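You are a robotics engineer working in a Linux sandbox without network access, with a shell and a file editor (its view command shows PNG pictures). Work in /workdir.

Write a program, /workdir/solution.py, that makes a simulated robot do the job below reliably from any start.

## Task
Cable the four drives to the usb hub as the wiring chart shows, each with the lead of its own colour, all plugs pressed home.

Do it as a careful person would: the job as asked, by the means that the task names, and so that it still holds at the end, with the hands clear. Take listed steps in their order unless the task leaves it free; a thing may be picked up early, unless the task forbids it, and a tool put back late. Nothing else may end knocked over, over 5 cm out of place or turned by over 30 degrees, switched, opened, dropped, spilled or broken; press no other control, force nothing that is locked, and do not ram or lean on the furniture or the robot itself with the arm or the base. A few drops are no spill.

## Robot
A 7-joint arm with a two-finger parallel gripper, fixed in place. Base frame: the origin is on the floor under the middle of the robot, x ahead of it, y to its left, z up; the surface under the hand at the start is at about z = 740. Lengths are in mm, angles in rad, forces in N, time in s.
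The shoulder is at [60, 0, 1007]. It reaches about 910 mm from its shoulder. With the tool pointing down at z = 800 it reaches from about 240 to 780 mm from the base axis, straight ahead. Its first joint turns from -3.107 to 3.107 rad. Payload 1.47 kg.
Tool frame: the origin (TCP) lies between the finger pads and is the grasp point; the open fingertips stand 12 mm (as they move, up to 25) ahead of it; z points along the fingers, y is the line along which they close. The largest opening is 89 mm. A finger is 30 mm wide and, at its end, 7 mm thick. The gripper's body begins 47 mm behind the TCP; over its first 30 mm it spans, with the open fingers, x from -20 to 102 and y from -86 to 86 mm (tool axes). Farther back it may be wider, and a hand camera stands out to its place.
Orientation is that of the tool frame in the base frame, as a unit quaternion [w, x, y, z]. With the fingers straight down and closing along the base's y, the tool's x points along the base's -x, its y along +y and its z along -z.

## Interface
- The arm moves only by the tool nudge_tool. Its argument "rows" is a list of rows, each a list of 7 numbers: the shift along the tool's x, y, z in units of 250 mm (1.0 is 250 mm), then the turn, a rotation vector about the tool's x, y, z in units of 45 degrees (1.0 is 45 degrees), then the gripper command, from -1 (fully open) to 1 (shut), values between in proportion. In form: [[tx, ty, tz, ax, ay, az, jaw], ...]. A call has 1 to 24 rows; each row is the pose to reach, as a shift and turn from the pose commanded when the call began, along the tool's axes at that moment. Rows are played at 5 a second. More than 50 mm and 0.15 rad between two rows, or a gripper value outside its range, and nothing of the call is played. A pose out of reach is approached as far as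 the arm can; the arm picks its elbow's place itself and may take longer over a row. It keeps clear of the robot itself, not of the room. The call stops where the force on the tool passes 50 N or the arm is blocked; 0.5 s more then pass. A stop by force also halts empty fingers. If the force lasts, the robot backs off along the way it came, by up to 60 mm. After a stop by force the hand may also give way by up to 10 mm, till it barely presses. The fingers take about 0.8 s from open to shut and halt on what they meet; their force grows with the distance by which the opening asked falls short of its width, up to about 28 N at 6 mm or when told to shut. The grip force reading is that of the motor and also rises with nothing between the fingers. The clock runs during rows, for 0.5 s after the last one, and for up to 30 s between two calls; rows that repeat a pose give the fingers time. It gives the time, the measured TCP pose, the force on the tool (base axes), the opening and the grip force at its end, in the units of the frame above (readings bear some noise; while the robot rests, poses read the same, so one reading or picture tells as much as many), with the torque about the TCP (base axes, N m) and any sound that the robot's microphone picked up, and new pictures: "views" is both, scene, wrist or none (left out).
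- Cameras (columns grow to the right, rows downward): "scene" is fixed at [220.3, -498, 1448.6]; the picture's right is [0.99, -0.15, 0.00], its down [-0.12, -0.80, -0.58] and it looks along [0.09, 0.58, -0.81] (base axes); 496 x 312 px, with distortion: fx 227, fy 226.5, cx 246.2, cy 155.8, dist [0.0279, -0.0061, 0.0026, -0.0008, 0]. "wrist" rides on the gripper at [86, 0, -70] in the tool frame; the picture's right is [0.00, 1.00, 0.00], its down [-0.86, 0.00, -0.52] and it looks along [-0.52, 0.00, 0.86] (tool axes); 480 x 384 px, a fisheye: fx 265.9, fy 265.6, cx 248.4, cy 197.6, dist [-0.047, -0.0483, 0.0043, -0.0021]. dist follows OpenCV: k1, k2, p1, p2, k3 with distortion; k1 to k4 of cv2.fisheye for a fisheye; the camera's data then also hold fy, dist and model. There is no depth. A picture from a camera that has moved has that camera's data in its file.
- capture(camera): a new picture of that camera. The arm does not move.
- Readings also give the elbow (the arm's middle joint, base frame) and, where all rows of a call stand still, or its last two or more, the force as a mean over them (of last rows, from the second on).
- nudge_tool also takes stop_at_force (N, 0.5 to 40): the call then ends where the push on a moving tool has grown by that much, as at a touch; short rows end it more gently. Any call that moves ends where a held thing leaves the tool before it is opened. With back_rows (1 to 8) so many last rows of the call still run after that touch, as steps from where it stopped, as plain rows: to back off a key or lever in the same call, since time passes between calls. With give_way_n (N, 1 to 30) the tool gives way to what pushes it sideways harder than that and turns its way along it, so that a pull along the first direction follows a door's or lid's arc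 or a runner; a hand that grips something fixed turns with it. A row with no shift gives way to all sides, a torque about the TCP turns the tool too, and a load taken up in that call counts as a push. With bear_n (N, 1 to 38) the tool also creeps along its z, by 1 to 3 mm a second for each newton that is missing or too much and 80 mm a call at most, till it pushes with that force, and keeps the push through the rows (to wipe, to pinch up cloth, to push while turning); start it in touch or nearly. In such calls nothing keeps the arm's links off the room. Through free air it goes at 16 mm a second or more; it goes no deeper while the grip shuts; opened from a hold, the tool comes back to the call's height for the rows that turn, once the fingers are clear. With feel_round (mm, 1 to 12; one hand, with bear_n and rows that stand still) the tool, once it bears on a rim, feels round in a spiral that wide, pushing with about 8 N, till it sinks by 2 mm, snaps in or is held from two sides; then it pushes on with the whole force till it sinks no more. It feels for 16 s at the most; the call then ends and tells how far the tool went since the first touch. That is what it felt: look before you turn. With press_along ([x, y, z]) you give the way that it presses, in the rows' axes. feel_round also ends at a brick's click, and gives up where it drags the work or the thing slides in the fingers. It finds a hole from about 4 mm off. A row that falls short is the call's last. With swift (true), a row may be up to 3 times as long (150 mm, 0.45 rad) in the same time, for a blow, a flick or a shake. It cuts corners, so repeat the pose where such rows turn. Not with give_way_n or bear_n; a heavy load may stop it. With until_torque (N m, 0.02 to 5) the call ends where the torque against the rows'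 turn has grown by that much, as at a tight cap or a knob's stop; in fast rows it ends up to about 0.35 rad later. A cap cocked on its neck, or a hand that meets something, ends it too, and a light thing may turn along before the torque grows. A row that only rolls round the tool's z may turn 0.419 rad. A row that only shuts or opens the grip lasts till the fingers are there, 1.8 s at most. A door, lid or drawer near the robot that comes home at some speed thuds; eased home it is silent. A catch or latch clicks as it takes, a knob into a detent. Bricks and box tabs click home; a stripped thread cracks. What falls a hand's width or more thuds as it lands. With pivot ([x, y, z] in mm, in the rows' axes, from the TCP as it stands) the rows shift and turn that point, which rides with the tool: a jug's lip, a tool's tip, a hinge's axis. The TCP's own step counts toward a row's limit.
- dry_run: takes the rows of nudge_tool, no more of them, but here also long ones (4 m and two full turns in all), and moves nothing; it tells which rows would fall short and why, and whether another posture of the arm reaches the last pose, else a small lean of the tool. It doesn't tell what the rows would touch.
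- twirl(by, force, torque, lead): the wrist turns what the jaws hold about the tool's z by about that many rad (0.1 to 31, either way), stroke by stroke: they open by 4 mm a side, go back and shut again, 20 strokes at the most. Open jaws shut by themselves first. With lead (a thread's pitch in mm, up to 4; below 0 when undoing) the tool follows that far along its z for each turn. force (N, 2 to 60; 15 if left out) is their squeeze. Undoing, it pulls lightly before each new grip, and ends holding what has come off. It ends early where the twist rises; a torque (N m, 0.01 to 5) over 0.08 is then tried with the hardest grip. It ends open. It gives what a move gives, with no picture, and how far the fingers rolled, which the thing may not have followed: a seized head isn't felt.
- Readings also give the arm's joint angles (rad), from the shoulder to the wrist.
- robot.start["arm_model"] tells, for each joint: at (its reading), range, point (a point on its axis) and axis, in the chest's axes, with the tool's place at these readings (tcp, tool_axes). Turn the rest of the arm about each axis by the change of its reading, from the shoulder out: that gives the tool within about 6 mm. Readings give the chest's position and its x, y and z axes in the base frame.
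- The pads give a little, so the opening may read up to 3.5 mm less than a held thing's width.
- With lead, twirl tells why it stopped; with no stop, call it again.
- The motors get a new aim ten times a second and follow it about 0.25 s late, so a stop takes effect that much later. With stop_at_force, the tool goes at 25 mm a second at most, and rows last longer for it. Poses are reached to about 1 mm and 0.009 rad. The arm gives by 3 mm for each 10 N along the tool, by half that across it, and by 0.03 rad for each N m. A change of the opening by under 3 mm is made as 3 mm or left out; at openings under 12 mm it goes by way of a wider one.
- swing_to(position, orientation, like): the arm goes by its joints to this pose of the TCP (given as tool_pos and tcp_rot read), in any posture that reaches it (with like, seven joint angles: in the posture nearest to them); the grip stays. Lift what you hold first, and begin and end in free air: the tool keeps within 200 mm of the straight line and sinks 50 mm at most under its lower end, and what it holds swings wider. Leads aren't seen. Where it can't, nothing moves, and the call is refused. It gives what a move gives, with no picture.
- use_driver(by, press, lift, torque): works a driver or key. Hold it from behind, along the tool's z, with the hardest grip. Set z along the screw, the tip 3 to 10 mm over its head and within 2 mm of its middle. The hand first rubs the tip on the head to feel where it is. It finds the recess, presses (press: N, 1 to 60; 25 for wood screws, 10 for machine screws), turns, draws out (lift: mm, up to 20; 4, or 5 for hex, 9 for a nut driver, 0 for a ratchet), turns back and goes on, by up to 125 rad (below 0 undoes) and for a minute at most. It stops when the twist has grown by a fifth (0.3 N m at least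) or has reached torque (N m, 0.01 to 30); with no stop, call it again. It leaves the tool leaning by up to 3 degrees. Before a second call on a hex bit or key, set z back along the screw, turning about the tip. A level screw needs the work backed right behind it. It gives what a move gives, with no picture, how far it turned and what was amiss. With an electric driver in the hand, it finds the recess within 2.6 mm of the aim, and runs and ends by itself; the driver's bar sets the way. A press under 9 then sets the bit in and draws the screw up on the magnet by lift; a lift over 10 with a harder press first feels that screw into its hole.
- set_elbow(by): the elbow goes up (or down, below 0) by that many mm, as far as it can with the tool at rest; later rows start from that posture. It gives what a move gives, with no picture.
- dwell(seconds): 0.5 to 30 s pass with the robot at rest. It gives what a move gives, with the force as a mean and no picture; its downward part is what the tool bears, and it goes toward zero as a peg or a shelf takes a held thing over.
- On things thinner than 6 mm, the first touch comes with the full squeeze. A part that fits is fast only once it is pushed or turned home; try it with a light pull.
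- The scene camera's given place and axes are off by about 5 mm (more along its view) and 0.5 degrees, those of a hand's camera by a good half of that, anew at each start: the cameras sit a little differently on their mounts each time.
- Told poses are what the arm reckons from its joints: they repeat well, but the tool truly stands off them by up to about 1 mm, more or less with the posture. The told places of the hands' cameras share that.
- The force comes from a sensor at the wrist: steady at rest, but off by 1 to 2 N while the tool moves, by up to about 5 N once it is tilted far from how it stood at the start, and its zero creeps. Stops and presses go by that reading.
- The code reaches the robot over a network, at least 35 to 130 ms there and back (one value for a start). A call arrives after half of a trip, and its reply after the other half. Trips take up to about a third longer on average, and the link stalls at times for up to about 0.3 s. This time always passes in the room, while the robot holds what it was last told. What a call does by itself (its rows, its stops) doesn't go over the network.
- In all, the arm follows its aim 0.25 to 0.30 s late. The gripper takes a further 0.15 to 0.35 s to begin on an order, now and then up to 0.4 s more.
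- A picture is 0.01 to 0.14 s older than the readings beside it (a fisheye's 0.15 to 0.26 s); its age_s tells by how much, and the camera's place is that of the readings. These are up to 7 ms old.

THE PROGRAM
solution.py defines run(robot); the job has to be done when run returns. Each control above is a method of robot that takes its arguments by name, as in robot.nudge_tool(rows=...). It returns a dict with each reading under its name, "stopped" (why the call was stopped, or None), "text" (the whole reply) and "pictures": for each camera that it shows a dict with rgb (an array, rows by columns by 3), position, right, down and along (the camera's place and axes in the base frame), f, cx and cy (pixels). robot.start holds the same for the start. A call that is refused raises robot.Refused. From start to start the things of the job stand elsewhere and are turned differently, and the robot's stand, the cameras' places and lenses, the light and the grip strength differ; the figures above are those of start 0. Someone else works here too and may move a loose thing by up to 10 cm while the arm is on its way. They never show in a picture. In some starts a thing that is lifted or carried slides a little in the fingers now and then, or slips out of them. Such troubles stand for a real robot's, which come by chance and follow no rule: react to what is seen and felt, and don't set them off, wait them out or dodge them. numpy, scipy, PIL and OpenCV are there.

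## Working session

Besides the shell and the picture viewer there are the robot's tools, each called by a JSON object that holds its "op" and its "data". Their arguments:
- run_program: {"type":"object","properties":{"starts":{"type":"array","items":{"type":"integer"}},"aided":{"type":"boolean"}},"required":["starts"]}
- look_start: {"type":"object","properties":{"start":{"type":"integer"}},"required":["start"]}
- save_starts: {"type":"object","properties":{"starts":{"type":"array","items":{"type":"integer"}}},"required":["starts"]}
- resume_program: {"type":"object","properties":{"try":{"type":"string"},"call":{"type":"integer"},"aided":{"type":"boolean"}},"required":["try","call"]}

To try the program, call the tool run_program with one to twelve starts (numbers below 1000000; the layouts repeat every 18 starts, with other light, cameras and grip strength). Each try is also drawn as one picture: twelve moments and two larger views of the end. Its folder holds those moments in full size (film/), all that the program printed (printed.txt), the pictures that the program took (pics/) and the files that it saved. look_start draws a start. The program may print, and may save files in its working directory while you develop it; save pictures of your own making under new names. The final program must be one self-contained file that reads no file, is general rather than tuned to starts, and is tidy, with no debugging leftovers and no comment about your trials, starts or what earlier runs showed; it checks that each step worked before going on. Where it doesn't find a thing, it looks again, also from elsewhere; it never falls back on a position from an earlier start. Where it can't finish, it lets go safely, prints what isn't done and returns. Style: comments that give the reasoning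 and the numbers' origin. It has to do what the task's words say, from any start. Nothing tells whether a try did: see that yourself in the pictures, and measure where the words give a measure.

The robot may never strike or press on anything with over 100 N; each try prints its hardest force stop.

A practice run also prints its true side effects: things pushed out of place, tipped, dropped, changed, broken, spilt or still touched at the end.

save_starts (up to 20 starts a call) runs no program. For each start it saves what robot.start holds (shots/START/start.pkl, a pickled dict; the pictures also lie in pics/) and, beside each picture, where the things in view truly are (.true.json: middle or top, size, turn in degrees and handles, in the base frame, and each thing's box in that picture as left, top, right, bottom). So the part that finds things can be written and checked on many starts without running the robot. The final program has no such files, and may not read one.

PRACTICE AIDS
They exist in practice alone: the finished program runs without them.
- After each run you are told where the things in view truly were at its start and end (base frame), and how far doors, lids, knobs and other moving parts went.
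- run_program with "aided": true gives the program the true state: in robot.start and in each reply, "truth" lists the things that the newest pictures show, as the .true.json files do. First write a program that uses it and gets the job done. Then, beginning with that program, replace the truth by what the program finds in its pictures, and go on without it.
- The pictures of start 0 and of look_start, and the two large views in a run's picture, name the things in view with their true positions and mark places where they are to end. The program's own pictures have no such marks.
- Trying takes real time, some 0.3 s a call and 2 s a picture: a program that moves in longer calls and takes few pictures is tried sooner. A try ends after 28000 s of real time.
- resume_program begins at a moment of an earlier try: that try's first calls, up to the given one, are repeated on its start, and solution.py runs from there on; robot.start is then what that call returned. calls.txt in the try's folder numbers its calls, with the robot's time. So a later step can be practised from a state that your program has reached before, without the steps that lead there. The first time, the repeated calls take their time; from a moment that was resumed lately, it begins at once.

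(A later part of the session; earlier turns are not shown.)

```bash
cd /workdir; cat src/e_plan.py
```

```text
# ---------------------------------------------------------------- planning

class Hold:
    """One way of holding a plug. `tool` is the hand's pose in the plug's axes. `roll` (quarter
    turns) picks the face that the hand comes from, and the fingers lean toward the tip by `lean`
    degrees. They take either the body, with their lowest corner level with its far face, or the
    neck, with that corner `depth` past the axis. The body slips at about 27 N, which some ports
    need and more; held by the neck, the plug bears on the fingers with its shoulders."""

    def __init__(self, lean, depth, camera_ahead, roll):
        self.lean, self.by_neck, self.camera_ahead, self.roll = lean, depth is not None, camera_ahead, roll
        self.width, height = (PLUG_THICK, PLUG_WIDTH) if roll % 2 else (PLUG_WIDTH, PLUG_THICK)
        self.opening = self.width + GRASP_PLAY
        along, rise = FINGER_HALF * np.cos(np.radians(lean)), FINGER_HALF * abs(np.sin(np.radians(lean)))
        self.cost = 0.01 * abs(lean - 50) + roll % 2
        if not camera_ahead:                        # it sees the plug from behind, the worse the more it leans
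            self.cost += 1 + 0.08 * max(lean, 0)
        if self.by_neck:
            def front(level_):                      # how far the fingertips reach forward up to a level
                return along * min((level_ + depth) / (rise + 1e-9) - 1, 1)

            self.width, back = NECK_WIDTH, SHELL + BODY + 1.5 + front(height / 2)
            self.contact = PLUG_LENGTH - back + front(0)
            self.cost += 0.2 * (NECK - self.contact) + 1.5 * (lean == 0)     # held square, the plug tilts most easily
        else:
            # The lowest corner is on the body, and the shell stays free to enter a port.
            back = max(SHELL + 1 + along, 28 - along) if lean >= 0 else 16 + along
            depth, self.contact = height / 2 - TIP_CLEARANCE, BODY
            self.cost += 3
        R = leaning(0, lean) if camera_ahead else leaning(np.pi, -lean)
        fingertips = np.array([-back, 0, rise - depth])
        self.tool = Pose(np.zeros(3), turn([roll * np.pi / 2, 0, 0])) @ Pose(fingertips - FINGER_TIP * R[:, 2], R)
        self.plug = self.tool.inverse()
        self.name = f"{'N' if self.by_neck else 'B'}{lean}/{depth:.0f}{'a' if camera_ahead else 'b'}{roll}"   # DBG
    def __repr__(self): return self.name   # DBG


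# Lean and depth: the deeper holds of the neck are for a plug whose cable has raised its tail.
HOLD_SHAPES = ([(lean, None) for lean in (-40, -20, 0, 15, 30, 40, 50)]
               + [(0, 3.8), (45, 3.8), (52, 3.8), (58, 3.8), (48, 8), (58, 8), (68, 8),
                  (15, 12), (22, 15), (30, 17.5), (38, 19.5), (45, 21), (60, 23.5)])
HOLDS = [hold for hold in (Hold(*shape, camera_ahead, roll) for shape in HOLD_SHAPES
                           for camera_ahead in (True, False) for roll in range(4)) if hold.contact > 3.4]
# A first plug's way down to its port: how far inside the free plug's landing place, how high over
# the table, and its dip. The free plug hangs 300 mm lower and 80 mm farther out. It stands on its
# tip at the second halt; the last 60 mm topple it and drag it onto its flat face.
LAYING = ((20, 380, 0.5), (20, 295, 0.7), (120, 200, 1.0))


@dataclasses.dataclass
class Step:
    """Take `plug` in `hold` at the stand `grasp` to the stand `goal`: its port in the row `name`, or
    without one a place on the table. A lead's first plug leaves the other end lying in the direction
    `away` from its port. Without a plug, the lead is fetched by its cable."""
    cost: float
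    colour: int
    plug: Pose = None
    hold: Hold = None
    grasp: Stand = None
    goal: Stand = None
    name: str = None
    away: np.ndarray = None


def cheapest(options):
    """The stand or step of least cost; None if none is possible."""
    return min((option for option in options if option and np.isfinite(option.cost)), key=lambda option: option.cost, default=None)


def stand_off(tool, distance=55):
    """Where the hand comes from to take a plug."""
    return tool.shifted(unit(UP - 2 * tool.z) * distance)


def jaws(tool, gap):
    """The ends of the fingers and the space between them."""
    return Box((-FINGER_HALF, -gap / 2 - 7, -20), (FINGER_HALF, gap / 2 + 7, FINGER_TIP), tool)


def bend_of(plug):
    """Where the stiff cable can first be taken as bent."""
    return plug.at(PLUG_TAIL - [25, 0, 0])


class Planner:
    """Weighs poses and ways by how near they bring the arm to what is on the bench."""

    def __init__(self, kinematics, bench):
        self.kinematics, self.bench = kinematics, bench
        self.dice = np.random.default_rng(0)
        self.laid = []                              # (colour, place) where plugs have been laid down before
        self.pinched = []                           # and places where cables have been pinched

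    def _balls(self, postures, gap):
        """The hand's, wrist's and forearm's balls from the TCP, for each posture, and their radii."""
        p, R, joints, _ = self.kinematics.forward(postures)
        hand = hand_balls(gap)
        links = np.stack([joints[:, 5] + share * (joints[:, 3] - joints[:, 5]) for share in (0, 0.3, 0.6, 1)], axis=1)
        return (np.concatenate([hand[:, :3] @ R.transpose(0, 2, 1), links - p[:, None]], axis=1),
                np.r_[hand[:, 3], 60, 60, 70, 70])

    def _gaps(self, centres, radii):
        """How far balls are from solid things, from the table and from cables."""
        cables = cKDTree(np.vstack(self.bench.cables)).query(centres, distance_upper_bound=70)[0]
        return self.bench.room(centres) - radii, centres[..., 2] - self.bench.table - radii, cables - radii

    def weigh(self, poses, gap, cable_cost=0.006):
        """A Stand for each pose; its cost is infinite where the arm cannot be there."""
        if not poses:
            return []
        postures, cost = self.kinematics.postures(poses)
        offsets, radii = self._balls(postures, gap)
        solid, table, cable = self._gaps(np.array([pose.p for pose in poses])[:, None] + offsets, radii)
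        fingers = np.minimum(solid, table + 5)[:, :FINGER_BALLS].min(axis=1)    # they may touch the table
        rest = np.minimum(solid, table)[:, FINGER_BALLS:].min(axis=1)
        cost += 0.3 * np.maximum(4 - fingers, 0) + 0.1 * np.maximum(15 - rest, 0)
        cost += cable_cost * np.maximum(6 - cable[:, FINGER_BALLS:], 0).sum(axis=1)
        cost[(fingers < -0.5) | (rest < 4)] = np.inf
        return [Stand(*entry) for entry in zip(poses, postures, cost, cable.min(axis=1))]

    def pick(self, poses, gap, extra_costs, limit=np.inf):
        """The best Stand for one of several poses in free air that would all serve. It keeps well
        clear of the cables, which catch in the fingers' knuckles."""
        stands = self.weigh(poses, gap, 0.03)
        for stand, extra in zip(stands, extra_costs):
            stand.cost += extra + 0.25 * max(0, 25 - stand.clearance)
        best = cheapest(stands)
        if not best or best.cost > limit:
            raise Trouble("a pose is out of reach")
        return best

    def beside(self, stand, pose):
        """The Stand for a pose near that of `stand`."""
        postures, _ = self.kinematics.solve(pose.p[None], pose.R[None], stand.posture[None], rounds=12)
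        return Stand(pose, postures[0])

    def grasps(self, plug, colour, present=True):
        """{hold: stand} for the holds in which a plug can be taken. Unless that is its `present` place,
        its own cable will lie otherwise than now."""
        holds = [hold for hold in HOLDS if (plug @ hold.tool).z[2] < -0.2 and abs((plug @ hold.tool).y[2]) < 0.75
                 and self.headroom(plug @ hold.tool, hold.opening, plug) > (-0.5 if hold.by_neck else -5)]
        own, cable = Box((-PLUG_LENGTH - 60, -15, -15), (5, 15, 15), plug), self.bench.cables[colour][:None if present else 0]
        strays = np.vstack([cable[own.distance(cable) > 0], self.bench.other_cables(colour)])
        near = cKDTree(cable[np.linalg.norm(cable - plug.p, axis=1) < 190])     # a push on this part tilts the plug
        found = {}
        for gap in sorted({hold.opening for hold in holds}):
            kind, balls = [hold for hold in holds if hold.opening == gap], hand_balls(gap)[FINGER_BALLS:]
            tools = [self.off_ground(plug @ hold.tool, gap, plug) for hold in kind]
            stands = self.weigh(tools + [stand_off(tool) for tool in tools], gap, 0.02)
            for hold, stand, before in zip(kind, stands, stands[len(kind):]):
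                pinched = min(0.3 * np.sum(jaws(stand.pose, gap).distance(strays) < CABLE_RADIUS), 4)
                pushed = np.clip(np.max(balls[:, 3] + CABLE_RADIUS - near.query(stand.pose.at(balls[:, :3]))[0]), 0, 12)
                raised = (stand.pose.p - (plug @ hold.tool).p)[2]
                stand.cost = max(stand.cost, before.cost) + pinched + 0.35 * pushed + 0.5 * raised
                if np.isfinite(stand.cost):
                    found[hold] = stand
        return found

    def off_ground(self, tool, gap, plug):
        """The pose, raised as far as is needed to keep the fingers off what lies under the plug."""
        return tool.shifted(UP * max(0, TIP_CLEARANCE - self.headroom(tool, gap, plug)))

    def headroom(self, tool, gap, plug):
        return jaws(tool, gap).corners()[:, 2].min() - self.bench.ground(plug.p)

    def winding(self, start, end, hold, anchor):
        """The cost of how far the cable, which runs to `anchor`, is wound round the hand once the
        plug has been carried from one stand to another."""
        sides = self.kinematics.forward(np.linspace(start.posture, end.posture, 8))[1][:, :, 1]
        backs = np.cross(sides, UP if hold.camera_ahead else -UP)
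        leads = (anchor - np.linspace(start.pose.p, end.pose.p, 8)) * [1, 1, 0]
        angle = abs(np.unwrap(np.arctan2((leads * sides).sum(axis=1), (leads * backs).sum(axis=1)))[-1])
        return 0.3 * angle + 2 * max(0, angle - 1.7) ** 2

    def seatings(self, colour, name, ways, holds):
        """Steps, so far without a grasp, that set a plug into its port in a row."""
        pairs = list(itertools.product(holds, ways))
        tools = [standing(self.bench.port(colour, name), way).shifted(-UP * SHELL) @ hold.tool for hold, way in pairs]
        return [Step(hold.cost + stand.cost, colour, hold=hold, goal=Stand(stand.pose.shifted(UP * SHELL), stand.posture), name=name)
                for (hold, _), stand in zip(pairs, self.weigh(tools, 12)) if stand.pose.z[2] < 0.05 and np.isfinite(stand.cost)]

    def next_seatings(self, colour):
        """The seatings for a lead's next plug. Those of a first plug also bear the cost of what they
        leave to do: the hand leans to one side of the bench and the free end lies on the other."""
        names = self.bench.open_ports(colour)
        seconds = [self.seatings(colour, name, (1, -1), HOLDS) for name in names]
        if len(names) == 1:
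            return seconds[0]
        holds = [hold for hold in HOLDS if hold.by_neck and hold.camera_ahead and hold.lean >= 45 and not hold.roll]
        firsts = []
        for (name, later), side in itertools.product(zip(names, seconds[::-1]), (1, -1)):
            cost, free = min(self.landings(colour, name, side), key=lambda landing: landing[0])
            second = self.insertion(later, self.grasps(free, colour, False), bend_of(standing(self.bench.port(colour, name))))
            away = level(heading_of(free.x))
            DBG2('   first', COLOURS[colour], name, side, round(cost, 1), away @ self.bench.site.R, second and (round(second.cost, 1), second.hold))
            firsts += [dataclasses.replace(step, cost=step.cost + cost + (second.cost if second else 12), away=away)
                       for step in self.seatings(colour, name, [-side], holds)]
        return firsts

    def landed(self, colour, name, away):
        """How the free plug lies when its lead arches from its port in a row in the direction `away`."""
        distance, dip = LANDING[name]
        plug = plug_at(self.bench.port(colour, name).p + distance * away, heading_of(away), dip)
        return plug.shifted(UP * (self.bench.table - lowest(plug)))

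    def landings(self, colour, name, side):
        """(cost, pose) on one side for the free plug of a lead that is plugged into a row. They lie
        beside the hub, where the table is clear."""
        site = self.bench.site
        skews = (np.arange(-60, 61, 30) - site.local(self.bench.port(colour, name).p)[1]) / LANDING[name][0]
        return self.rated(colour, name, [self.landed(colour, name, site.R @ unit([side * np.sqrt(max(1 - skew ** 2, 0.1)), skew, 0]))
                                         for skew in skews])

    def rated(self, colour, name, plugs):
        """(cost, pose) for poses of that free plug. Straight along the row the cable is not twisted,
        and it should pass clear of the finished leads."""
        bench, others = self.bench, cKDTree(self.bench.other_cables(colour)[:, :2])
        port = bench.port(colour, name)
        arches = [[bench.port(c, name).p for name in bench.rows] for c in range(4) if not bench.open_ports(c)]
        for plug in plugs:
            place = plug.at(PLUG_MIDDLE)
            away = level(heading_of(place - port.p))
            trail = np.linspace(port.p + 30 * away, place, 30)
            squeeze = min([np.hypot(*(trail - end).T[:2]).min() for arch in arches for end in arch], default=99)
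            yield (4 * (away @ bench.site.y) ** 2 + 0.08 * max(0, 90 - bench.room(place + UP * 20))
                   + 0.05 * max(0, 40 - others.query(place[:2])[0]) + 0.15 * max(0, 15 - squeeze)
                   + 4 * sum(crossing(port.p, place, *arch) for arch in arches)), plug

    def insertion(self, seatings, grasps, anchor):
        """The best Step that joins one of the grasps to one of the seatings, or None."""
        steps = [dataclasses.replace(step, cost=step.cost + grasps[step.hold].cost, grasp=grasps[step.hold])
                 for step in seatings if step.hold in grasps]
        for step in steps:
            if step.away is None:
                step.cost += self.winding(step.grasp, step.goal, step.hold, anchor)
            else:                                   # it is turned away from the robot as it is lifted; then the lead hangs free
                step.cost += 1 - (step.grasp.pose @ step.hold.plug).x @ self.bench.site.y
        return cheapest(steps)

    def pressing(self, colour, name, tried):
        """The best hold and stand for taking a plug by the neck as it stands in its port. The fingers
        should have much of the neck, and the broad shoulders: they easily slide over the narrow ones."""
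        grasps = self.grasps(standing(self.bench.port(colour, name)).shifted(-UP * SHELL), colour)
        costs = {hold: stand.cost + hold.cost + 4 * (hold.roll % 2) - 0.3 * hold.contact + 1.5 * tried[hold]
                 for hold, stand in grasps.items() if hold.by_neck}
        if not costs:
            raise Trouble(f"the {COLOURS[colour]} plug in the {name} is out of reach")
        hold = min(costs, key=costs.get)
        return hold, grasps[hold]

    def twists(self, tool, port):
        """The angles, in steps of TWIST, by which there is room to turn the hand about a port."""
        found = [0]
        for side in (1, -1):
            steps = side * np.arange(1, 13)
            stands = self.weigh([tool.turned(UP * TWIST * step, port.p) for step in steps], NECK_WIDTH)
            found += steps[np.isfinite(np.cumsum([stand.cost for stand in stands]))].tolist()
        return found

    def entries(self, colour, tool, port):
        """Shifts of the hand from `tool`, at which the tip is on the port, to places from which to go
        straight down; the best first. The tip would trap a cable that passes over the port, so it
        then goes down beside that cable and pushes it away sideways."""
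        cables = port.local(self.bench.other_cables(colour))
        cables = cables[cables[:, 2] > -CABLE_RADIUS]

        def gaps(x, y):                             # from the shell to each point of cable, seen from above
            return np.linalg.norm(np.maximum(np.abs(cables[:, :2] - [x, y]) - SHELL_HALF, 0), axis=1)

        def entry(x, y):
            clear = np.sort(np.r_[gaps(x, y), [np.inf] * 3])[2]      # two points may be specks
            height = max(cables[np.minimum(gaps(0, 0), gaps(x, y)) < 15, 2] + 6, default=0) if clear < 15 or y else 0
            shift = port.R @ [x, y, np.clip(height, 2 * HOVER if y else HOVER, 90)]
            stand, = self.weigh([tool.shifted([*shift[:2], SKIM])], NECK_WIDTH)
            return stand.cost + max(0, (13 if y else 9) - clear) + 0.15 * np.hypot(x, y), shift.tolist()

        found = [entry(0, 0)] + [min(entry(x, side * y) for x in (0, -8, 8) for y in (14, 21, 28)) for side in (1, -1)]
        DBG('  entries', [(round(cost, 1), (shift @ port.R).round().tolist()) for cost, shift in sorted(found)])
        return [np.array(shift) for cost, shift in sorted(found) if np.isfinite(cost)] or [UP * HOVER]

    def halts(self, step):
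        """The stands by which a plug is carried. With a first plug the lead is lifted till it hangs,
        taken round the front of the hub, and let down so that its free end falls outward. A second
        plug goes over the lead's fixed end, so that the cable is not wound round other leads."""
        site, fixed = self.bench.site, self.bench.fixed_end(step.colour)

        def halt(place, heading, dip):
            home = unit((self.kinematics.shoulder - place) * [1, 1, 0])
            changes = list(itertools.product((0, -40, 40), (0, 45, 90), (0, -0.4, 0.4, -0.8, 0.8), (0, -0.35, 0.35, 0.7)))
            return self.pick([plug_at(place + UP * rise + home * nearer, heading + turned, dip + dipped) @ step.hold.tool
                              for rise, nearer, turned, dipped in changes], NECK_WIDTH, np.abs(changes) @ [0.02, 0.03, 2, 1])

        if step.away is not None:
            foot = np.array([*self.landed(step.colour, step.name, step.away).at(PLUG_MIDDLE)[:2], self.bench.table])
            inward, x = heading_of(-step.away), site.local(step.plug.p)[0]
            sides = [np.sign(x), -np.sign(x)] if x * (step.away @ site.x) < 0 else [np.sign(x)]
            return ([halt(site.at([200 * side, 10, HANG]), heading_of(site.y), 0.45) for side in sides]
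                    + [halt(foot - step.away * inside + UP * height, inward, dip) for inside, height, dip in LAYING])
        if not fixed or not step.name and (step.plug.p - fixed.p)[:2] @ (step.goal.pose.p - fixed.p)[:2] > 0:
            return []
        posture = 0.6 * step.grasp.posture + 0.4 * step.goal.posture
        R = self.kinematics.forward(posture[None])[1][0]
        tail = bend_of(fixed) + UP * 150 + 60 * unit((step.plug.p - fixed.p) * [1, 1, 0])
        places = tail - R @ bend_of(step.hold.plug) + np.outer((0, 25, 50, 75), unit(self.kinematics.shoulder - tail) - 0.5 * UP)
        postures, good = self.kinematics.solve(places, np.array([R] * len(places)), [posture] * len(places), rounds=16)
        return [Stand(Pose(place, R), q) for place, q in zip(places[good], postures[good])][:1]

    def brushes(self, start, end, gap):
        """Whether the hand comes near a raised cable on the straight way between two stands."""
        offsets, radii = self._balls(np.linspace(start.posture, end.posture, 12), gap)
        points = np.vstack(self.bench.cables)
        raised = cKDTree(points[points[:, 2] > self.bench.table + 20])
        return np.min(raised.query(np.linspace(start.pose.p, end.pose.p, 12)[:, None] + offsets)[0] - radii) < 20

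    def route(self, start, end, gap, hold=None, anchor=None, pull_cost=1.0):
        """Stands that lead from `start` to `end` over two corners, which are found by trying many.
        A held plug should stay within the cable's reach of `anchor`."""
        postures = np.linspace(start.posture, end.posture, 21)
        places, axes, joints, _ = self.kinematics.forward(postures)
        wrists = joints[:, 5] - places
        offsets, radii = self._balls(postures, gap)
        keep = np.r_[0:FINGER_BALLS:3, FINGER_BALLS:len(radii)]
        offsets, radii = offsets[:, keep], radii[keep]
        if hold:
            offsets = np.concatenate([offsets, hold.plug.at([[-5, 0, 0], PLUG_MIDDLE]) @ axes.transpose(0, 2, 1)], axis=1)
            radii = np.r_[radii, 8, 9]
        ends = np.array([[*start.pose.p, 0], [*end.pose.p, 20]])        # place, and index of the posture

        def costs(corners):
            knots = np.concatenate([np.broadcast_to(ends[:1], (len(corners), 1, 4)), corners,
                                    np.broadcast_to(ends[1:], (len(corners), 1, 4))], axis=1)
            legs = np.diff(knots, axis=1)
            way = (knots[:, :-1, None] + legs[:, :, None] * np.linspace(0.125, 1, 8)[:, None]).reshape(len(knots), -1, 4)
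            strides = np.repeat(np.linalg.norm(legs * [1, 1, 1, 6], axis=2), 8, axis=1) / 8
            turned = np.rint(way[..., 3]).astype(int)
            solid, table, cable = self._gaps(way[:, :, None, :3] + offsets[turned], radii)
            room = np.minimum(solid, table).min(axis=2)
            cost = 0.3 + 0.05 * np.maximum(22 - room, 0) ** 2 + 0.03 * np.maximum(15 - cable, 0).sum(axis=2)
            stretch = np.linalg.norm(way[..., :3] + wrists[turned] - self.kinematics.shoulder, axis=2)
            cost += 0.02 * (stretch - np.clip(stretch, 200, 620)) ** 2      # beyond, the elbow is folded or straight
            cost = (cost * strides).sum(axis=1) + 500 * np.maximum(6 - room.min(axis=1), 0)
            if anchor is not None:
                lead = way[..., :3] + (axes @ bend_of(hold.plug))[turned] - anchor
                swept = self._gaps(anchor + lead[:, :, None] * np.array([0.3, 0.5, 0.7, 0.9])[:, None], 0)[2]
                cost += (0.03 * np.maximum(22 - swept, 0).sum(axis=2) * strides).sum(axis=1)
                span = np.linalg.norm(lead, axis=2)
                cost += pull_cost * np.maximum(span.max(axis=1) - np.maximum(CABLE_REACH, span[:, -1]), 0) ** 2
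            return cost, room.min(axis=1)

        straight = np.linspace(*ends, 4)[1:3]
        if costs(straight[None])[0][0] < 0.3 * np.linalg.norm((ends[1] - ends[0]) * [1, 1, 1, 6]) + 5:
            return [end]
        tries = np.array([straight] + [[[*ends[0, :2], z, 0], [*ends[1, :2], z, 20]]
                                       for z in self.bench.table + np.arange(80, 360, 30)])
        for spread in (70, 50, 30, 15):
            tries = np.concatenate([tries, tries[self.dice.integers(len(tries), size=60)]
                                    + self.dice.normal(size=(60, 2, 4)) * spread * [1, 1, 0.7, 0.1]])
            tries[..., 3] = np.sort(np.clip(np.rint(tries[..., 3]), 0, 20))
            tries = tries[np.argsort(costs(tries)[0])[:6]]
        for corners, room in zip(tries, costs(tries)[1]):
            turned = corners[:, 3].astype(int)
            solved, good = self.kinematics.solve(corners[:, :3], axes[turned], postures[turned], rounds=16)
            if good.all() and room > 0:
                DBG('  route', self.bench.site.local(corners[:, :3]).round().tolist(), turned, round(room), costs(corners[None])[0].round())
                return [Stand(Pose(p, R), q) for p, R, q in zip(corners[:, :3], axes[turned], solved)] + [end]
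        raise Trouble("no free way was found for the arm")

    def resting_places(self, colour, now, anchor):
        """(cost, pose) of places where a plug, which is `now` elsewhere, would stay as it is laid down."""
        site, others = self.bench.site, cKDTree(self.bench.other_cables(colour)[:, :2])
        for name in self.bench.rows:
            if (colour, name) in self.bench.seated:
                # The cable keeps a bow that it has been given, so it is surest to swing it round as it is.
                swung = [plug_at(now.at(PLUG_MIDDLE), heading_of(now.x), np.arcsin(-now.x[2])).turned(UP * angle, anchor)
                         for angle in np.radians(range(20, 360, 20)) if lowest(now) < self.bench.table + 3]
                swung = [plug.shifted(UP * (self.bench.table - lowest(plug))) for plug in swung if -70 < site.local(plug.p)[1] < 150]
                return [*self.rated(colour, name, swung),
                        *((cost + 2, plug) for side in (1, -1) for cost, plug in self.landings(colour, name, side))]
        places = []
        for x, y, heading in itertools.product(range(-240, 241, 20), range(-40, 221, 20), np.radians(range(0, 360, 20))):
            if abs(x) >= 140:                       # beside the hub and the drives, where the leads lay
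                plug = plug_at(site.at([x, y, PLUG_THICK / 2]), heading_of(site.x) + heading)
                reach = bend_of(plug) - anchor
                kink = abs(wrap(heading_of(plug.x) - heading_of(reach)))         # it would spring back from that
                slack = CABLE_REACH - np.linalg.norm(reach)
                if slack > 0 and kink < 1.2:
                    crowd = max(0, 40 - others.query(plug.at(PLUG_MIDDLE)[:2])[0])
                    places.append((0.08 * crowd + kink ** 2 + 0.01 * slack, plug))
        return sorted(places, key=lambda place: place[0])[:150:3]

    def staging(self, colour, now, seatings, grasps, anchor):
        """The best Step that lays a plug down where it can then be taken for one of the seatings, or None."""
        holds = [hold for hold in grasps if not hold.by_neck]
        steps = []
        for cost, plug in self.resting_places(colour, now, anchor):
            cost += 3 * sum(c == colour and np.linalg.norm(place - plug.p) < 45 for c, place in self.laid)
            later = self.insertion(seatings, self.grasps(plug, colour, False), anchor)
            tools = [plug @ Pose(UP * (PLUG_WIDTH - PLUG_THICK) / 2 * (hold.roll % 2), turn([-hold.roll * np.pi / 2, 0, 0]))
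                     @ hold.tool for hold in holds if later]
            steps += [Step(cost + later.cost + grasps[hold].cost + stand.cost + 0.01 * abs(hold.lean)
                           + self.winding(grasps[hold], stand, hold, anchor), colour, hold=hold, grasp=grasps[hold], goal=stand)
                      for hold, stand in zip(holds, self.weigh(tools, PLUG_WIDTH + GRASP_PLAY)) if np.isfinite(stand.cost)]
        return cheapest(steps)

    def cable_pieces(self, colour, root):
        """(place, direction, length of cable from `root`) for clear, fairly level pieces of a lead."""
        cable, places, tangents = self.bench.cables[colour], [root], [UP]
        for point in cable:
            patch = cable[np.linalg.norm(cable - point, axis=1) < 12]
            place = patch.mean(axis=0)
            if len(patch) >= 10 and np.linalg.norm(places - place, axis=1).min() > 10:
                _, spread, axes = np.linalg.svd(patch - place, full_matrices=False)
                if spread[1] < 0.5 * spread[0]:
                    places.append(place)
                    tangents.append(axes[0])
        lengths, before = shortest_path(minimum_spanning_tree(distance_matrix(places, places)), directed=False,
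                                        indices=0, return_predecessors=True)
        return [(place, tangent * np.sign(tangent @ (place - places[i])), length)
                for place, tangent, length, i in zip(places, tangents, lengths, before) if abs(tangent[2]) < 0.75]

    def fetching(self, colour):
        """How to draw a lead out to the side by its cable: the stands at which the hand pinches it,
        passes over the bench, and lets go."""
        bench, site, fixed = self.bench, self.bench.site, self.bench.fixed_end(colour)
        root = fixed.at(PLUG_TAIL) if fixed else site.at([0, 90, 50])
        ways = []
        for (place, tangent, length), turned, ahead, lean in itertools.product(
                self.cable_pieces(colour, root), np.radians([0, 30, -30, 180, 150, -150]), (1, -1), (0, 25, -25)):
            radius, out = min(0.8 * length, CABLE_REACH) if fixed else CABLE_REACH, site.R @ level(turned)
            goal = root + radius * out
            R = leaning(heading_of(ahead * tangent), lean)      # close to the robot it can only be reached leaning
            pinch = self.off_ground(Pose(place - R[:, 2] * (FINGER_TIP - 10), R), CABLE_GAP, Pose(place, R))
            cost = (0.05 * max(0, 210 - abs(site.local(goal)[0])) + 0.01 * np.linalg.norm(goal - place) + 0.08 * abs(lean)
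                    + 2 * self.dice.random() + 2 * sum(np.linalg.norm(place - before) < 25 for before in self.pinched)
                    + np.sum(jaws(pinch, CABLE_GAP).distance(bench.other_cables(colour)) < CABLE_RADIUS))
            top = root + UP * radius if fixed else (place + goal) / 2 + UP * 150
            if radius > 80 and -30 < site.local(goal)[1] < 130 and (not lean or place[2] > bench.ground(place) + 15):
                ways.append((cost, pinch, top, Pose(goal + UP * 20, leaning(heading_of(ahead * out), 0))))
        plans = [(cost + start.cost + end.cost + 0.5 * np.abs(start.posture - end.posture).max(), start, top, end)
                 for (cost, _, top, _), start, end in zip(ways, *(self.weigh([way[k] for way in ways], CABLE_GAP) for k in (1, 3)))]
        cost, start, top, end = min(plans, key=lambda plan: plan[0], default=[np.inf] * 4)
        if cost > 15:                               # as where another lead lies between the fingers
            raise Trouble(f"the {COLOURS[colour]} lead cannot be taken")
        self.pinched.append(start.pose.at([0, 0, FINGER_TIP - 10]))
        halfway = (start.posture + end.posture) / 2
        DBG('FETCH', COLOURS[colour], round(cost, 1), site.local(start.pose.p), site.local(end.pose.p))
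        return start, self.beside(Stand(None, halfway), Pose(top + UP * 15, self.kinematics.forward(halfway[None])[1][0])), end
```

```bash
cd /workdir; grep -n "def room" -A32 src/c_bench.py; sed -n 1,110p src/a_head.py
```

```text
231:    def room(self, points):
232-        """Distance from each point to the nearest solid thing (the table aside), or to the ends of
233-        the stretch of table that the outlooks cover."""
234-        return np.min([490 - np.abs(self.site.local(points)[..., 0])] + [box.distance(points) for box in self.solids()], axis=0)
235-
236-    def ground(self, point):
237-        """Height of the surface under a point."""
238-        tops = [box.pose.p[2] for box in [self.housings()[0]] + [self.drive(i) for i in range(4)]
239-                if box.distance(np.array([*point[:2], box.pose.p[2] - 5])) < 0]
240-        return max([self.table] + tops)
241-
242-    def read_drives(self, view):
243-        """Which drive has which colour."""
244-        shares = np.array([view.flatten(view.paint, self.drive(i).pose.shifted(self.rows["bank"].y * 20), 6, 10, 1.0)
245-                           .mean(axis=(0, 1)) for i in range(4)])
246-        self.port_of["bank"] = shares.argmax(axis=0).tolist()
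247-        if sorted(self.port_of["bank"]) != [0, 1, 2, 3]:
248-            raise Trouble("the drives' colours could not be told apart")
249-
250-    def shade(self, view, tool, gap):
251-        """Note in the view how far each pixel sees (depth), and where a drive or the chart has the
252-        colour of a lead (alike)."""
253-        height, width = view.grey.shape
254-        grid = np.stack(np.meshgrid(np.arange(0.5, width, 2), np.arange(0.5, height, 2)), axis=-1)
255-        rays = view.rays(grid.reshape(-1, 2))
256-
257-        def reach(boxes, grown):
258-            ranges = np.min([box.range_from(view.pose.p, rays, grown) for box in boxes], axis=0)
259-            return np.minimum(ranges, 1e4).astype(np.float32)
260-
261-        def whole(values):
262-            return cv2.resize(values.reshape(grid.shape[:2]), (width, height), interpolation=cv2.INTER_NEAREST)
263-
"""Cable four drives to a USB hub as the wiring chart shows.

The hand camera finds the hub and the drives, is calibrated on their ports, and reads the chart. From
then on the program surveys the bench from all round, does one step, and surveys again, so that it
follows whatever has slipped, come out or been moved. A step is one of these:

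- Plug in. A plug is taken by its neck with the fingers leaning toward its tip, so that one grip
  serves both to lift it off the table and to press it down into its port. It is felt into the
  port's mouth, and pushed till it has snapped in and withstands a harder push.
- Lay a plug down elsewhere, where there is no such grip on it as it lies.
- Draw a lead out by its cable, where its plug is hidden or cannot be taken at all.
- Press home once more a plug that may stand short.

A lead's first plug is brought to its port so that the other end comes to lie beside the hub.
"""
import collections
import dataclasses
import functools
import itertools

import cv2
import numpy as np
from scipy.optimize import least_squares
from scipy.sparse.csgraph import minimum_spanning_tree, shortest_path
from scipy.spatial import cKDTree, distance_matrix
from scipy.spatial.transform import Rotation
from scipy.special import erf

UP = np.array([0.0, 0.0, 1.0])
COLOURS = ("red", "yellow", "green", "blue")

# Sizes of the things (mm), measured in close pictures and by touch.
TABLE_Z = 740.0                             # as told; refined from the ports' height
HUB_SIZE = (176.0, 90.0, 48.0)
HUB_MIDDLE = 4.5                            # the hub's middle lies so far behind its ports
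DRIVE_SIZE = (21.0, 112.0, 90.0)            # the height is that over the table
RACK_SIZE = (176.0, 124.0, 40.0)
BANK_MIDDLE = 32.3                          # the drives' middle lies so far behind their ports
PORT_X = np.array([-63.0, -21.0, 21.0, 63.0])   # same pitch on the hub and on the bank
DIGIT_Y, DIGIT_HEIGHT = -26.0, 14.5         # the numbers printed before the hub's ports
# White print at each port (a number, a drive's label): how far behind it, and half its field's size.
PRINT = {"hub": (DIGIT_Y, 10, 10), "bank": (54.5, 8, 27)}
SHELL, BODY, NECK = 10.0, 24.0, 10.0        # a plug's three stiff parts, from its tip
PLUG_LENGTH = SHELL + BODY + NECK
PLUG_WIDTH, PLUG_THICK, NECK_WIDTH = 16.0, 9.0, 6.0
SHELL_HALF = np.array([2.25, 6.0])          # half the shell's thickness and width
# A plug's axes start at its tip: x is the way it points, y its width, z its thickness.
PLUG_MIDDLE = np.array([-SHELL - BODY / 2, 0.0, 0.0])
PLUG_TAIL = np.array([-PLUG_LENGTH, 0.0, 0.0])
CABLE_RADIUS = 2.0
CABLE_REACH = 215.0                         # of its 290 mm, what is left between two tight bends
# A lead with one plug in a port has dragged the other to so far off, with its tail raised by this angle.
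LANDING = {"hub": (240.0, 0.3), "bank": (195.0, 0.45)}
HANG = 450.0                                # held so high, a lead hangs clear of the table and the hub
CABLE_TOP = 210.0                           # how high over the table a plugged lead can arch

# The hand, in tool axes.
FINGER_TIP, FINGER_HALF = 24.8, 15.0        # fingertips at small openings; half a finger's width
FULL_GAP = 89.0
GRASP_PLAY = 12.0                           # the fingers come down so much wider than the plug
TIP_CLEARANCE = 0.7                         # and shut so far over the table
GRIP_PLAY = 1.2                             # shut on a plug, their opening reads within this of its width
CABLE_GAP = 20.0                            # their opening for a cable, whose place is less sure
CAMERA_AT = np.array([86.0, 0.0, -70.0])
HOVER = 20.0                                # a plug is carried to so far over a port that is clear
SKIM = 3.0                                  # its tip goes sideways at this height, too low for a cable to get under it
MOST_SINK = SHELL + 1.5                     # a plug that is still straight in the fingers has snapped in by then
TWIST = 0.06                                # rad; a port jams a plug that is turned by more
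FINE = 0.5                                  # mm between samples where a place has to be exact
MOST_PULL = 7.0                             # N; bending a cable aside takes up to 5, so beyond this it is caught
LEAST_HOLD = 5.0                            # N; as told, the slackest port lets its plug slide up from this pull on
FULL_PUSH = 42.0                            # N; ports take 11 to 39, and the robot stops at 50
GIVE = 0.7                                  # mm that the aim must go on for each N of push


class Trouble(Exception):
    """A step did not work; the text says what was seen or felt."""


# ---------------------------------------------------------------- geometry

def unit(v):
    v = np.asarray(v, float)
    return v / (np.linalg.norm(v, axis=-1, keepdims=True) + 1e-12)


def turn(rotation_vector):
    return Rotation.from_rotvec(rotation_vector).as_matrix()


def level(heading):
    return np.array([np.cos(heading), np.sin(heading), 0.0])


def heading_of(v):
    return float(np.arctan2(v[1], v[0]))


def wrap(angle):
    return (angle + np.pi) % (2 * np.pi) - np.pi


def crossing(a, b, c, d):
    """Whether the lines a-b and c-d cross, seen from above."""
    return bool(np.cross(b - a, c - a)[2] * np.cross(b - a, d - a)[2] < 0 > np.cross(d - c, a - c)[2] * np.cross(d - c, b - c)[2])


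def leaning(heading, lean):
    """Tool axes with the camera toward `heading`, the fingers `lean` degrees from down toward it."""
    ahead, a = level(heading), np.radians(lean)
```

```bash
cd /workdir; cat dev/lib.py | head -60; sed -n 175,232p src/c_bench.py; cat shots/307/pics/*scene*.true.json | head -30; head -20 runs/046_start307/dbg.txt
```

```text
import glob,pickle,time,sys
for f in sorted(glob.glob('/workdir/src/*.py')): exec(compile(open(f).read(),f,'exec'))
np.set_printoptions(precision=1,suppress=True,linewidth=200,legacy='1.25')
def load(run): return [e for f in sorted(glob.glob(f'/workdir/runs/{run}/log*.pkl')) for e in pickle.load(open(f,'rb'))]
def draw_box(im,v,b,col,sc=1):
    c=b.corners()
    for i in range(8):
        for k in (1,2,4):
            if not i&k:
                p=v.project(np.linspace(c[i],c[i|k],12)); p=p[p[:,0]>-500]
                if len(p)>1: cv2.polylines(im,[(((p+.5)*sc-.5)*16).astype(np.int32)],False,col,1,cv2.LINE_AA,4)
def big(v,sc): return cv2.resize(np.ascontiguousarray(v.rgb[:,:,::-1]),None,fx=sc,fy=sc,interpolation=cv2.INTER_CUBIC)
def mosaic(ims,cols):
    h=max(i.shape[0] for i in ims); w=max(i.shape[1] for i in ims)
    out=np.zeros((h*((len(ims)+cols-1)//cols),w*cols,3),np.uint8)
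    for k,i in enumerate(ims): out[k//cols*h:k//cols*h+i.shape[0],k%cols*w:k%cols*w+i.shape[1]]=i
    cv2.imwrite('/workdir/v/m.png',out)
def things(L):
    T={}
    for n,r in L:
        for t in r.get('truth',[]): T[t['name']]=t
    return T
def tpose(t): return Pose.flat([*t['centre'][:2],740],np.radians(t['yaw']))
VERB=False
def DBG(*a):
    if VERB: print(*a)
def toolpose(r): w,*xyz=r['tcp_rot']; return Pose(r['tool_pos'],Rotation.from_quat([*xyz,w]).as_matrix())
def perr(plug,truth,c):
    T=[t for t in truth if t['name']==COLOURS[c]+' usb plug']; m=plug.at([-22,0,0])
    t=min(T,key=lambda t:np.linalg.norm(t['centre']-m))
    return f"{COLOURS[c][0]} d{m-t['centre']} yaw{(np.degrees(heading_of(plug.y))-t['yaw']+90)%180-90:.0f} dip{np.degrees(np.arcsin(-plug.x[2])):.0f}/{90-t['tilt']} roll{np.degrees(np.arcsin(plug.y[2])):.0f}"
def DBG2(*a): DBG(*a)
def state(run,call):
    S=[s for s in pickle.load(open(f'/workdir/runs/{run}/states.pkl','rb')) if s[0]<=call][-1]
    b=Bench({k:Pose(*v) for k,v in S[3].items()}); b.chart=Box((-240,-85,-10),(180,245,0),Pose(*S[4])); b.seated=set(S[5]); b.port_of={'hub':[2,0,3,1],'bank':[0,1,2,3]}
    return b,S[2][:6],S[1]
def mkview(b,mount,r):
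    v=View(r['pictures']['wrist'],mount); b.shade(v,toolpose(r),r['finger_gap']); return v
    return Pose(middle - R @ PLUG_MIDDLE, R)


def standing(port, way=1):
    """A plug with its tip on a port's mouth; `way` (1 or -1) says which way round."""
    return Pose(port.p, np.column_stack([-UP, way * port.y, way * port.x]))


class Bench:
    """What is known of the table and the things on it."""

    def __init__(self, rows):
        self.rows = rows                            # "hub", "bank": the pose of its row of ports
        self.table = rows["hub"].p[2] - HUB_SIZE[2]
        self.port_of = {}                           # "hub", "bank": for each colour its port's index
        self.prints = {}                            # "hub", "bank": its marks other than the ports
        self.chart = None
        self.seated = set()                         # (colour, row name)
        self.strays = 0                             # of these, so many have been heard to come out
        self.cables = [np.zeros((0, 3)) for _ in COLOURS]
        self.plugs = [[] for _ in COLOURS]          # the loose ones

    @property
    def site(self):
        """Axes on the table under the hub's ports: x to the right, y away from the robot."""
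        hub, bank = self.rows["hub"], self.rows["bank"]
        return Pose.flat([*hub.p[:2], self.table], heading_of(hub.x + bank.x))

    def port(self, colour, name):
        return port_pose(self.rows[name], self.port_of[name][colour])

    def open_ports(self, colour):
        return [name for name in self.rows if (colour, name) not in self.seated]

    def fixed_end(self, colour):
        """The lead's plug that is home, if it has one."""
        return next((standing(self.port(c, name)).shifted(-UP * SHELL) for c, name in self.seated if c == colour), None)

    def other_cables(self, colour):
        return np.vstack(self.cables[:colour] + self.cables[colour + 1:])

    def drive(self, index):
        w, d, h = DRIVE_SIZE
        return Box((-w / 2, BANK_MIDDLE - d / 2, -h), (w / 2, BANK_MIDDLE + d / 2, 0), port_pose(self.rows["bank"], index))

    def housings(self):
        (w, d, h), (rack_w, rack_d, rack_h) = HUB_SIZE, RACK_SIZE
        return [Box((-w / 2, HUB_MIDDLE - d / 2, -h), (w / 2, HUB_MIDDLE + d / 2, 0), self.rows["hub"]),
                Box((-rack_w / 2, BANK_MIDDLE - rack_d / 2, -DRIVE_SIZE[2]),
                    (rack_w / 2, BANK_MIDDLE + rack_d / 2, rack_h - DRIVE_SIZE[2]), self.rows["bank"])]

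    def solids(self):
        half = np.array([PLUG_THICK, PLUG_WIDTH]) / 2
        plugs = [Box((*-half, 0), (*half, BODY + NECK), self.port(*seat)) for seat in self.seated]
        return self.housings() + [self.drive(i) for i in range(4)] + plugs + ([self.chart] if self.chart else [])

    def room(self, points):
        """Distance from each point to the nearest solid thing (the table aside), or to the ends of
{"time_s": 0.0, "things": [{"name": "red usb lead", "centre": [414.0, 427.0, 743.0], "corners": [[311.0, 340.0, 744.0], [499.0, 531.0, 744.0], [499.0, 531.0, 744.0], [311.0, 340.0, 744.0]], "top_z": 745.0, "box": [200, 157, 232, 228]}, {"name": "red usb plug", "centre": [297.0, 325.0, 744.0], "size": [16.0, 9.0, 44.0], "yaw": -44.0, "tilt": 90, "foot_top_z": [740.0, 749.0], "box": [231, 147, 237, 157]}, {"name": "red usb plug", "centre": [513.0, 546.0, 744.0], "size": [16.0, 9.0, 44.0], "yaw": -44.0, "tilt": 90, "foot_top_z": [740.0, 749.0], "box": [193, 228, 202, 242]}, {"name": "yellow usb lead", "centre": [169.0, 659.0, 743.0], "corners": [[278.0, 738.0, 744.0], [278.0, 738.0, 744.0], [77.0, 560.0, 744.0], [77.0, 560.0, 744.0]], "top_z": 745.0, "box": [292, 184, 318, 263]}, {"name": "yellow usb plug", "centre": [62.0, 546.0, 744.0], "size": [16.0, 9.0, 44.0], "yaw": -48.0, "tilt": 90, "foot_top_z": [740.0, 749.0], "box": [315, 173, 322, 185]}, {"name": "yellow usb plug", "centre": [293.0, 752.0, 744.0], "size": [16.0, 9.0, 44.0], "yaw": -48.0, "tilt": 90, "foot_top_z": [740.0, 749.0], "box": [286, 262, 294, 279]}, {"name": "green usb lead", "centre": [234.0, 591.0, 743.0], "corners": [[173.0, 475.0, 744.0], [319.0, 700.0, 744.0], [319.0, 700.0, 744.0], [173.0, 475.0, 744.0]], "top_z": 745.0, "box": [273, 174, 289, 255]}, {"name": "green usb plug", "centre":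 [162.0, 458.0, 744.0], "size": [16.0, 9.0, 44.0], "yaw": -33.0, "tilt": 90, "foot_top_z": [740.0, 749.0], "box": [280, 163, 284, 175]}, {"name": "green usb plug", "centre": [331.0, 717.0, 744.0], "size": [16.0, 9.0, 44.0], "yaw": -33.0, "tilt": 90, "foot_top_z": [740.0, 749.0], "box": [270, 255, 277, 272]}, {"name": "blue usb lead", "centre": [487.0, 380.0, 743.0], "corners": [[580.0, 477.0, 744.0], [580.0, 477.0, 744.0], [378.0, 302.0, 744.0], [378.0, 302.0, 744.0]], "top_z": 745.0, "box": [172, 155, 212, 223]}, {"name": "blue usb plug", "centre": [362.0, 288.0, 744.0], "size": [16.0, 9.0, 44.0], "yaw": -49.0, "tilt": 90, "foot_top_z": [740.0, 749.0], "box": [211, 145, 218, 156]}, {"name": "blue usb plug", "centre": [596.0, 491.0, 744.0], "size": [16.0, 9.0, 44.0], "yaw": -49.0, "tilt": 90, "foot_top_z": [740.0, 749.0], "box": [162, 222, 172, 237]}, {"name": "usb hub", "centre": [268.0, 484.0, 764.0], "size": [176.0, 90.0, 48.0], "yaw": -47.0, "tilt": 0, "foot_top_z": [740.0, 788.0], "box": [230, 163, 289, 208]}, {"name": "drive bank", "centre": [370.0, 575.0, 785.0], "size": [176.0, 124.0, 90.0], "yaw": -45.0, "tilt": 0, "foot_top_z": [740.0, 830.0], "box": [208, 194, 275, 255]}]}[9] TROUBLE no free way was found for the arm
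[10] TROUBLE no free way was found for the arm
[25] TROUBLE no free way was found for the arm
[26] TROUBLE no free way was found for the arm
```

```bash
cd /workdir; sed -n 1,110p src/c_bench.py; cat dev/devtail.py | head -120
```

```text
# ---------------------------------------------------------------- what is on the table

def calibrate(views, rows):
    """Fit the camera's mount and the two rows of ports to views from several sides. Gives these
    and the median miss in pixels."""
    sightings = [(view, name, np.array(sight_marks(view, row, PORTS, 12))) for view in views for name, row in rows.items()]
    sightings = [(view, name, seen[:, 0], view.project(seen[:, 1])) for view, name, seen in sightings if len(seen)]
    if len(sightings) < 6:
        raise Trouble("too few ports were seen to calibrate the camera")

    def rows_of(x):
        return {name: Pose.flat(row.p + [*x[6 + 3 * k:8 + 3 * k], 0], heading_of(row.x) + x[8 + 3 * k] / 100)
                for k, (name, row) in enumerate(rows.items())}

    def misses(x):
        now = rows_of(x)
        for view in views:
            view.remount(x[:6])
        gaps = [view.project(now[name].at(places)) - pixels for view, name, places, pixels in sightings]
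        return np.r_[np.concatenate(gaps).ravel(), x[:6] / [10, 10, 10, 20, 20, 20]]    # told: a few mm, mrad

    fit = least_squares(misses, np.zeros(12), loss="soft_l1", f_scale=0.5)
    return fit.x[:6], rows_of(fit.x), float(np.median(np.abs(misses(fit.x)[:-6])))


def blobs(view, colour, radius):
    """Rays to the middles of the colour's patches that a disc of `radius` pixels fits in."""
    mask = view.paint[..., colour] > 0.5
    if view.alike is not None:
        mask &= ~view.alike[..., colour]
    core = cv2.distanceTransform(mask.astype(np.uint8), cv2.DIST_L2, 5) >= radius
    _, _, _, middles = cv2.connectedComponentsWithStats(cv2.dilate(core.astype(np.uint8), np.ones((3, 3))))
    return view.rays(middles[1:])


def crossings(views, colour, radius, miss):
    """Places where rays to the colour's patches in two views pass within `miss` of each other."""
    found = []
    for (a, rays_a), (b, rays_b) in itertools.combinations([(v.pose.p, blobs(v, colour, radius(v))) for v in views], 2):
        for u, v in itertools.product(rays_a, rays_b):
            s, t = np.linalg.lstsq(np.column_stack([u, -v]), b - a, rcond=None)[0]
            apart = np.linalg.norm(a + s * u - b - t * v)
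            if apart < miss and min(s, t) > 60:
                found.append((apart, (a + s * u + b + t * v) / 2))
    return [place for _, place in sorted(found, key=lambda f: f[0])]


def read_chart(views, bank):
    """The chart's box, and for each colour the index of its hub port. Each colour's line runs from
    a square (the drive) down to a tab, which stands over the number of its port."""
    tabs, squares = [], []
    for colour in range(4):
        marks = [p for p in crossings(views, colour, lambda view: 3.3, 4)
                 if bank.local(p)[1] > 140 and abs(bank.local(p)[0]) < 280 and bank.local(p)[2] > -55]
        if len(marks) < 2:
            raise Trouble(f"the chart's {COLOURS[colour]} line was not seen")
        tabs.append(min(marks, key=lambda p: p[2]))
        squares.append(max(marks, key=lambda p: p[2]))
    tabs, squares = np.array(tabs), np.array(squares)
    across = np.linalg.svd((tabs - tabs.mean(axis=0)) * [1, 1, 0])[2][0]
    across *= np.sign(across @ bank.x)
    normal = unit(np.cross(across, np.median(squares, axis=0) - np.median(tabs, axis=0)))
    sheet = Pose(tabs.mean(axis=0), np.column_stack([across, np.cross(normal, across), normal]))
    digits = [digit_picture(d, 36, 2.0, 20, 24) for d in (1, 2, 3, 4)]      # 36 mm high, 31 under the tabs
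    likeness = np.array([[max(cv2.matchTemplate(view.flatten(view.grey, Pose(tab - 31 * sheet.y, sheet.R), 30, 34, 2.0),
                                                digit, cv2.TM_CCOEFF_NORMED).max() for view in views)
                          for digit in digits] for tab in tabs])
    ports = max(itertools.permutations(range(4)), key=lambda order: likeness[range(4), order].sum())
    if likeness[range(4), ports].min() < 0.4 or np.ptp(tabs[:, 2]) > 25:
        raise Trouble("the chart's numbers could not be read")
    DBG('chart', likeness.round(2).tolist(), sheet.p, sheet.y)
    return Box((-240, -85, -10), (180, 245, 0), sheet), list(ports)         # the board, from the tabs' middle


def outline_distance(view, plug, pixels):
    """How far (in pixels) each pixel lies outside the outline of the plug's coloured parts: its
    body, and its neck, which tapers into the first, still straight piece of cable."""
    spots = view.project(plug.at(np.vstack([PLUG_BODY.corners(), PLUG_TAIL + [NECK, 0, 0], PLUG_TAIL - [NECK, 0, 0]])))
    hull = spots[cv2.convexHull(spots[:8].astype(np.float32), returnPoints=False)[:, 0]]
    outward = unit(np.roll(hull, -1, axis=0) - hull)[:, ::-1] * [1, -1]
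    to_body = (outward @ pixels.T - (outward * hull).sum(axis=1, keepdims=True)).max(axis=0)
    a, along = spots[8], spots[9] - spots[8]
    share = np.clip((pixels - a) @ along / (along @ along + 1e-9), 0, 1)
    radius = np.interp(share, [0, 0.6], [3.2, CABLE_RADIUS]) / view.pixel_size(plug.at(PLUG_TAIL))
    return np.minimum(to_body, np.hypot(*(pixels - a - np.outer(share, along)).T) - radius)


@dataclasses.dataclass(order=True)
class Match:
    """A plug's pose, with its mean overlap in the views that show it. The greater is the better."""
    overlap: float
    views: int
    plug: Pose = dataclasses.field(compare=False)


class PlugFit:
    """Matches a plug's outline to the paint round one place in several views."""

    def __init__(self, views, colour, place):
        self.windows = []
        for view in views:
            size = view.pixel_size(place)
            offsets = ticks(30 / size, max(1, int(1.2 / size)))
            pixels = np.rint(view.project(place)) + np.stack(np.meshgrid(offsets, offsets), axis=-1).reshape(-1, 2)
            pixels = pixels[((pixels >= 0) & (pixels < view.grey.shape[::-1])).all(axis=1)]
            column, row = pixels.astype(int).T
            paint = view.paint[row, column, colour]
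            covered = (paint < 0.5) & np.delete(view.cable[row, column], colour, axis=1).any(axis=1)
            telling = ((view.depth[row, column] > np.linalg.norm(place - view.pose.p))
                       & ~view.alike[row, column, colour] & ~covered)


# ---- dev only
import pickle, time, traceback
np.set_printoptions(precision=1, suppress=True, linewidth=200, legacy='1.25') if np.__version__[0]=='2' else np.set_printoptions(precision=1, suppress=True, linewidth=200)
LOG = []; STATES = []; TRUTH = []
def DBG(*a): print(f'[{SPY.n}]', *a, file=OUT, flush=True)
def DBG2(*a): pass
def DBG_SHOT(): SPY.capture(camera='wrist')
def DBG_PLUG(plug, c, back=1):
    T = [t for n, r in LOG[-back:] for t in r.get('truth') or [] if t['name'] == COLOURS[c] + ' usb plug']; m = plug.at([-22, 0, 0])
    s = f"dip{np.degrees(np.arcsin(-plug.x[2])):.0f} roll{np.degrees(np.arcsin(plug.y[2])):.0f}"
    if not T: return s
    t = min(T, key=lambda t: np.linalg.norm(t['centre'] - m))
    return f"err{(m - t['centre']) @ plug.R} tdip{90 - t['tilt']} " + s
def DBG_HELD(near, c):
    if 'truth' not in SPY.start: return ''
    T = [t for t in SPY.capture(camera='wrist').get('truth') or [] if t['name'] == COLOURS[c] + ' usb plug']
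    if not T: return ''
    t = min(T, key=lambda t: np.linalg.norm(t['centre'] - near.p)); return f"true{near.local(t['centre']) + [22,0,0]} tilt{t['tilt']} yaw{(t['yaw']-np.degrees(heading_of(near.y))+90)%180-90:.0f}"
def DBG_SURVEY(job, views):
    b = job.bench; STATES.append((SPY.n, len(LOG), job.mount, {k: (r.p, r.R) for k, r in b.rows.items()}, (b.chart.pose.p, b.chart.pose.R), set(b.seated), b.port_of))
    DBG('SURVEY t', SPY.last['clock'], 'hub', b.rows['hub'].at([0, HUB_MIDDLE, 0]), round(np.degrees(heading_of(b.rows['hub'].x)), 1), 'bank', b.rows['bank'].at([0, BANK_MIDDLE, 0]), sorted(COLOURS[c][0] + n[0] for c, n in b.seated))
    for c in range(4):
        if b.plugs[c]: DBG('   ', COLOURS[c][0], ' | '.join(f"{b.site.local(p.at(PLUG_MIDDLE)).round()} h{np.degrees(heading_of(p.x @ b.site.R)):.0f} {DBG_PLUG(p, c, 6)}" for p in b.plugs[c]))
class Spy:
    def __init__(s, robot): s.r = robot; s.start = robot.start; s.Refused = robot.Refused; s.last = robot.start; s.n = 0
    def __getattr__(s, name):
        def call(**kw):
            r = getattr(s.r, name)(**kw); s.n += 1
            if 'tool_pos' in r: s.last = r
            if name == 'capture':
                LOG.append((str(s.n), dict(r, **{k: s.last[k] for k in ('tool_pos', 'tcp_rot', 'finger_gap', 'joint angles')})))
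            else:
                TRACE.write(f"{s.n} {name[:5]} t={r.get('clock')} p={r.get('tool_pos')} F={r.get('force')} T={r.get('ft_torque')} gap={r.get('finger_gap')} q={np.round(r.get('joint angles',0),1).tolist()} {r.get('heard') or ''} {(r['stopped'] or '')[:70]}\n"); TRACE.flush()
            return r
        return call
_run = run
def run(robot):
    global SPY, TRACE, OUT
    pickle.dump(dict(robot.start), open('start.pkl', 'wb')); TRACE = open('trace.txt', 'w'); OUT = open('dbg.txt', 'w'); SPY = Spy(robot); t = time.time()
    try: _run(SPY)
    except Exception: DBG(traceback.format_exc()); print('CRASH')
    finally:
        [pickle.dump(LOG[k:k + 55], open(f'log_{k // 55:02d}.pkl', 'wb')) for k in range(0, len(LOG), 55)]; pickle.dump(STATES, open('states.pkl', 'wb')); TRACE.close(); print('real', round(time.time() - t), 'cpu', round(time.process_time()))
def DBG_CARRY(job, step):
    return
    r = SPY.capture(camera='scene'); LOG.pop(); s = job.bench.site
    DBG('  carry', s.local(job.arm.pose.p).round(), [(s.local(t['centre']).round().tolist(), t['tilt']) for t in r.get('truth') or [] if t['name'] == COLOURS[step.colour] + ' usb plug' and np.linalg.norm(t['centre'] - job.arm.pose.p) > 80])
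def DBG_HEIGHTS():
    if 'truth' not in SPY.start: return
    T = SPY.capture(camera='scene').get('truth') or []; LOG.pop()
    T += SPY.capture(camera='wrist').get('truth') or []
    H = {t['name'][0] + 'hb'[int(t['centre'][2] > 825)]: f"{t['centre'][2] - (843 if t['centre'][2] > 825 else 801):.0f}/{t['tilt']}" for t in T if 'usb plug' in t['name']}
    DBG('    HEIGHTS', ' '.join(f'{k}{H[k]}' for k in sorted(H, key=lambda k: k[::-1])), [t['centre'][:2] for t in T if t['name'] == 'usb hub'][:1])
```

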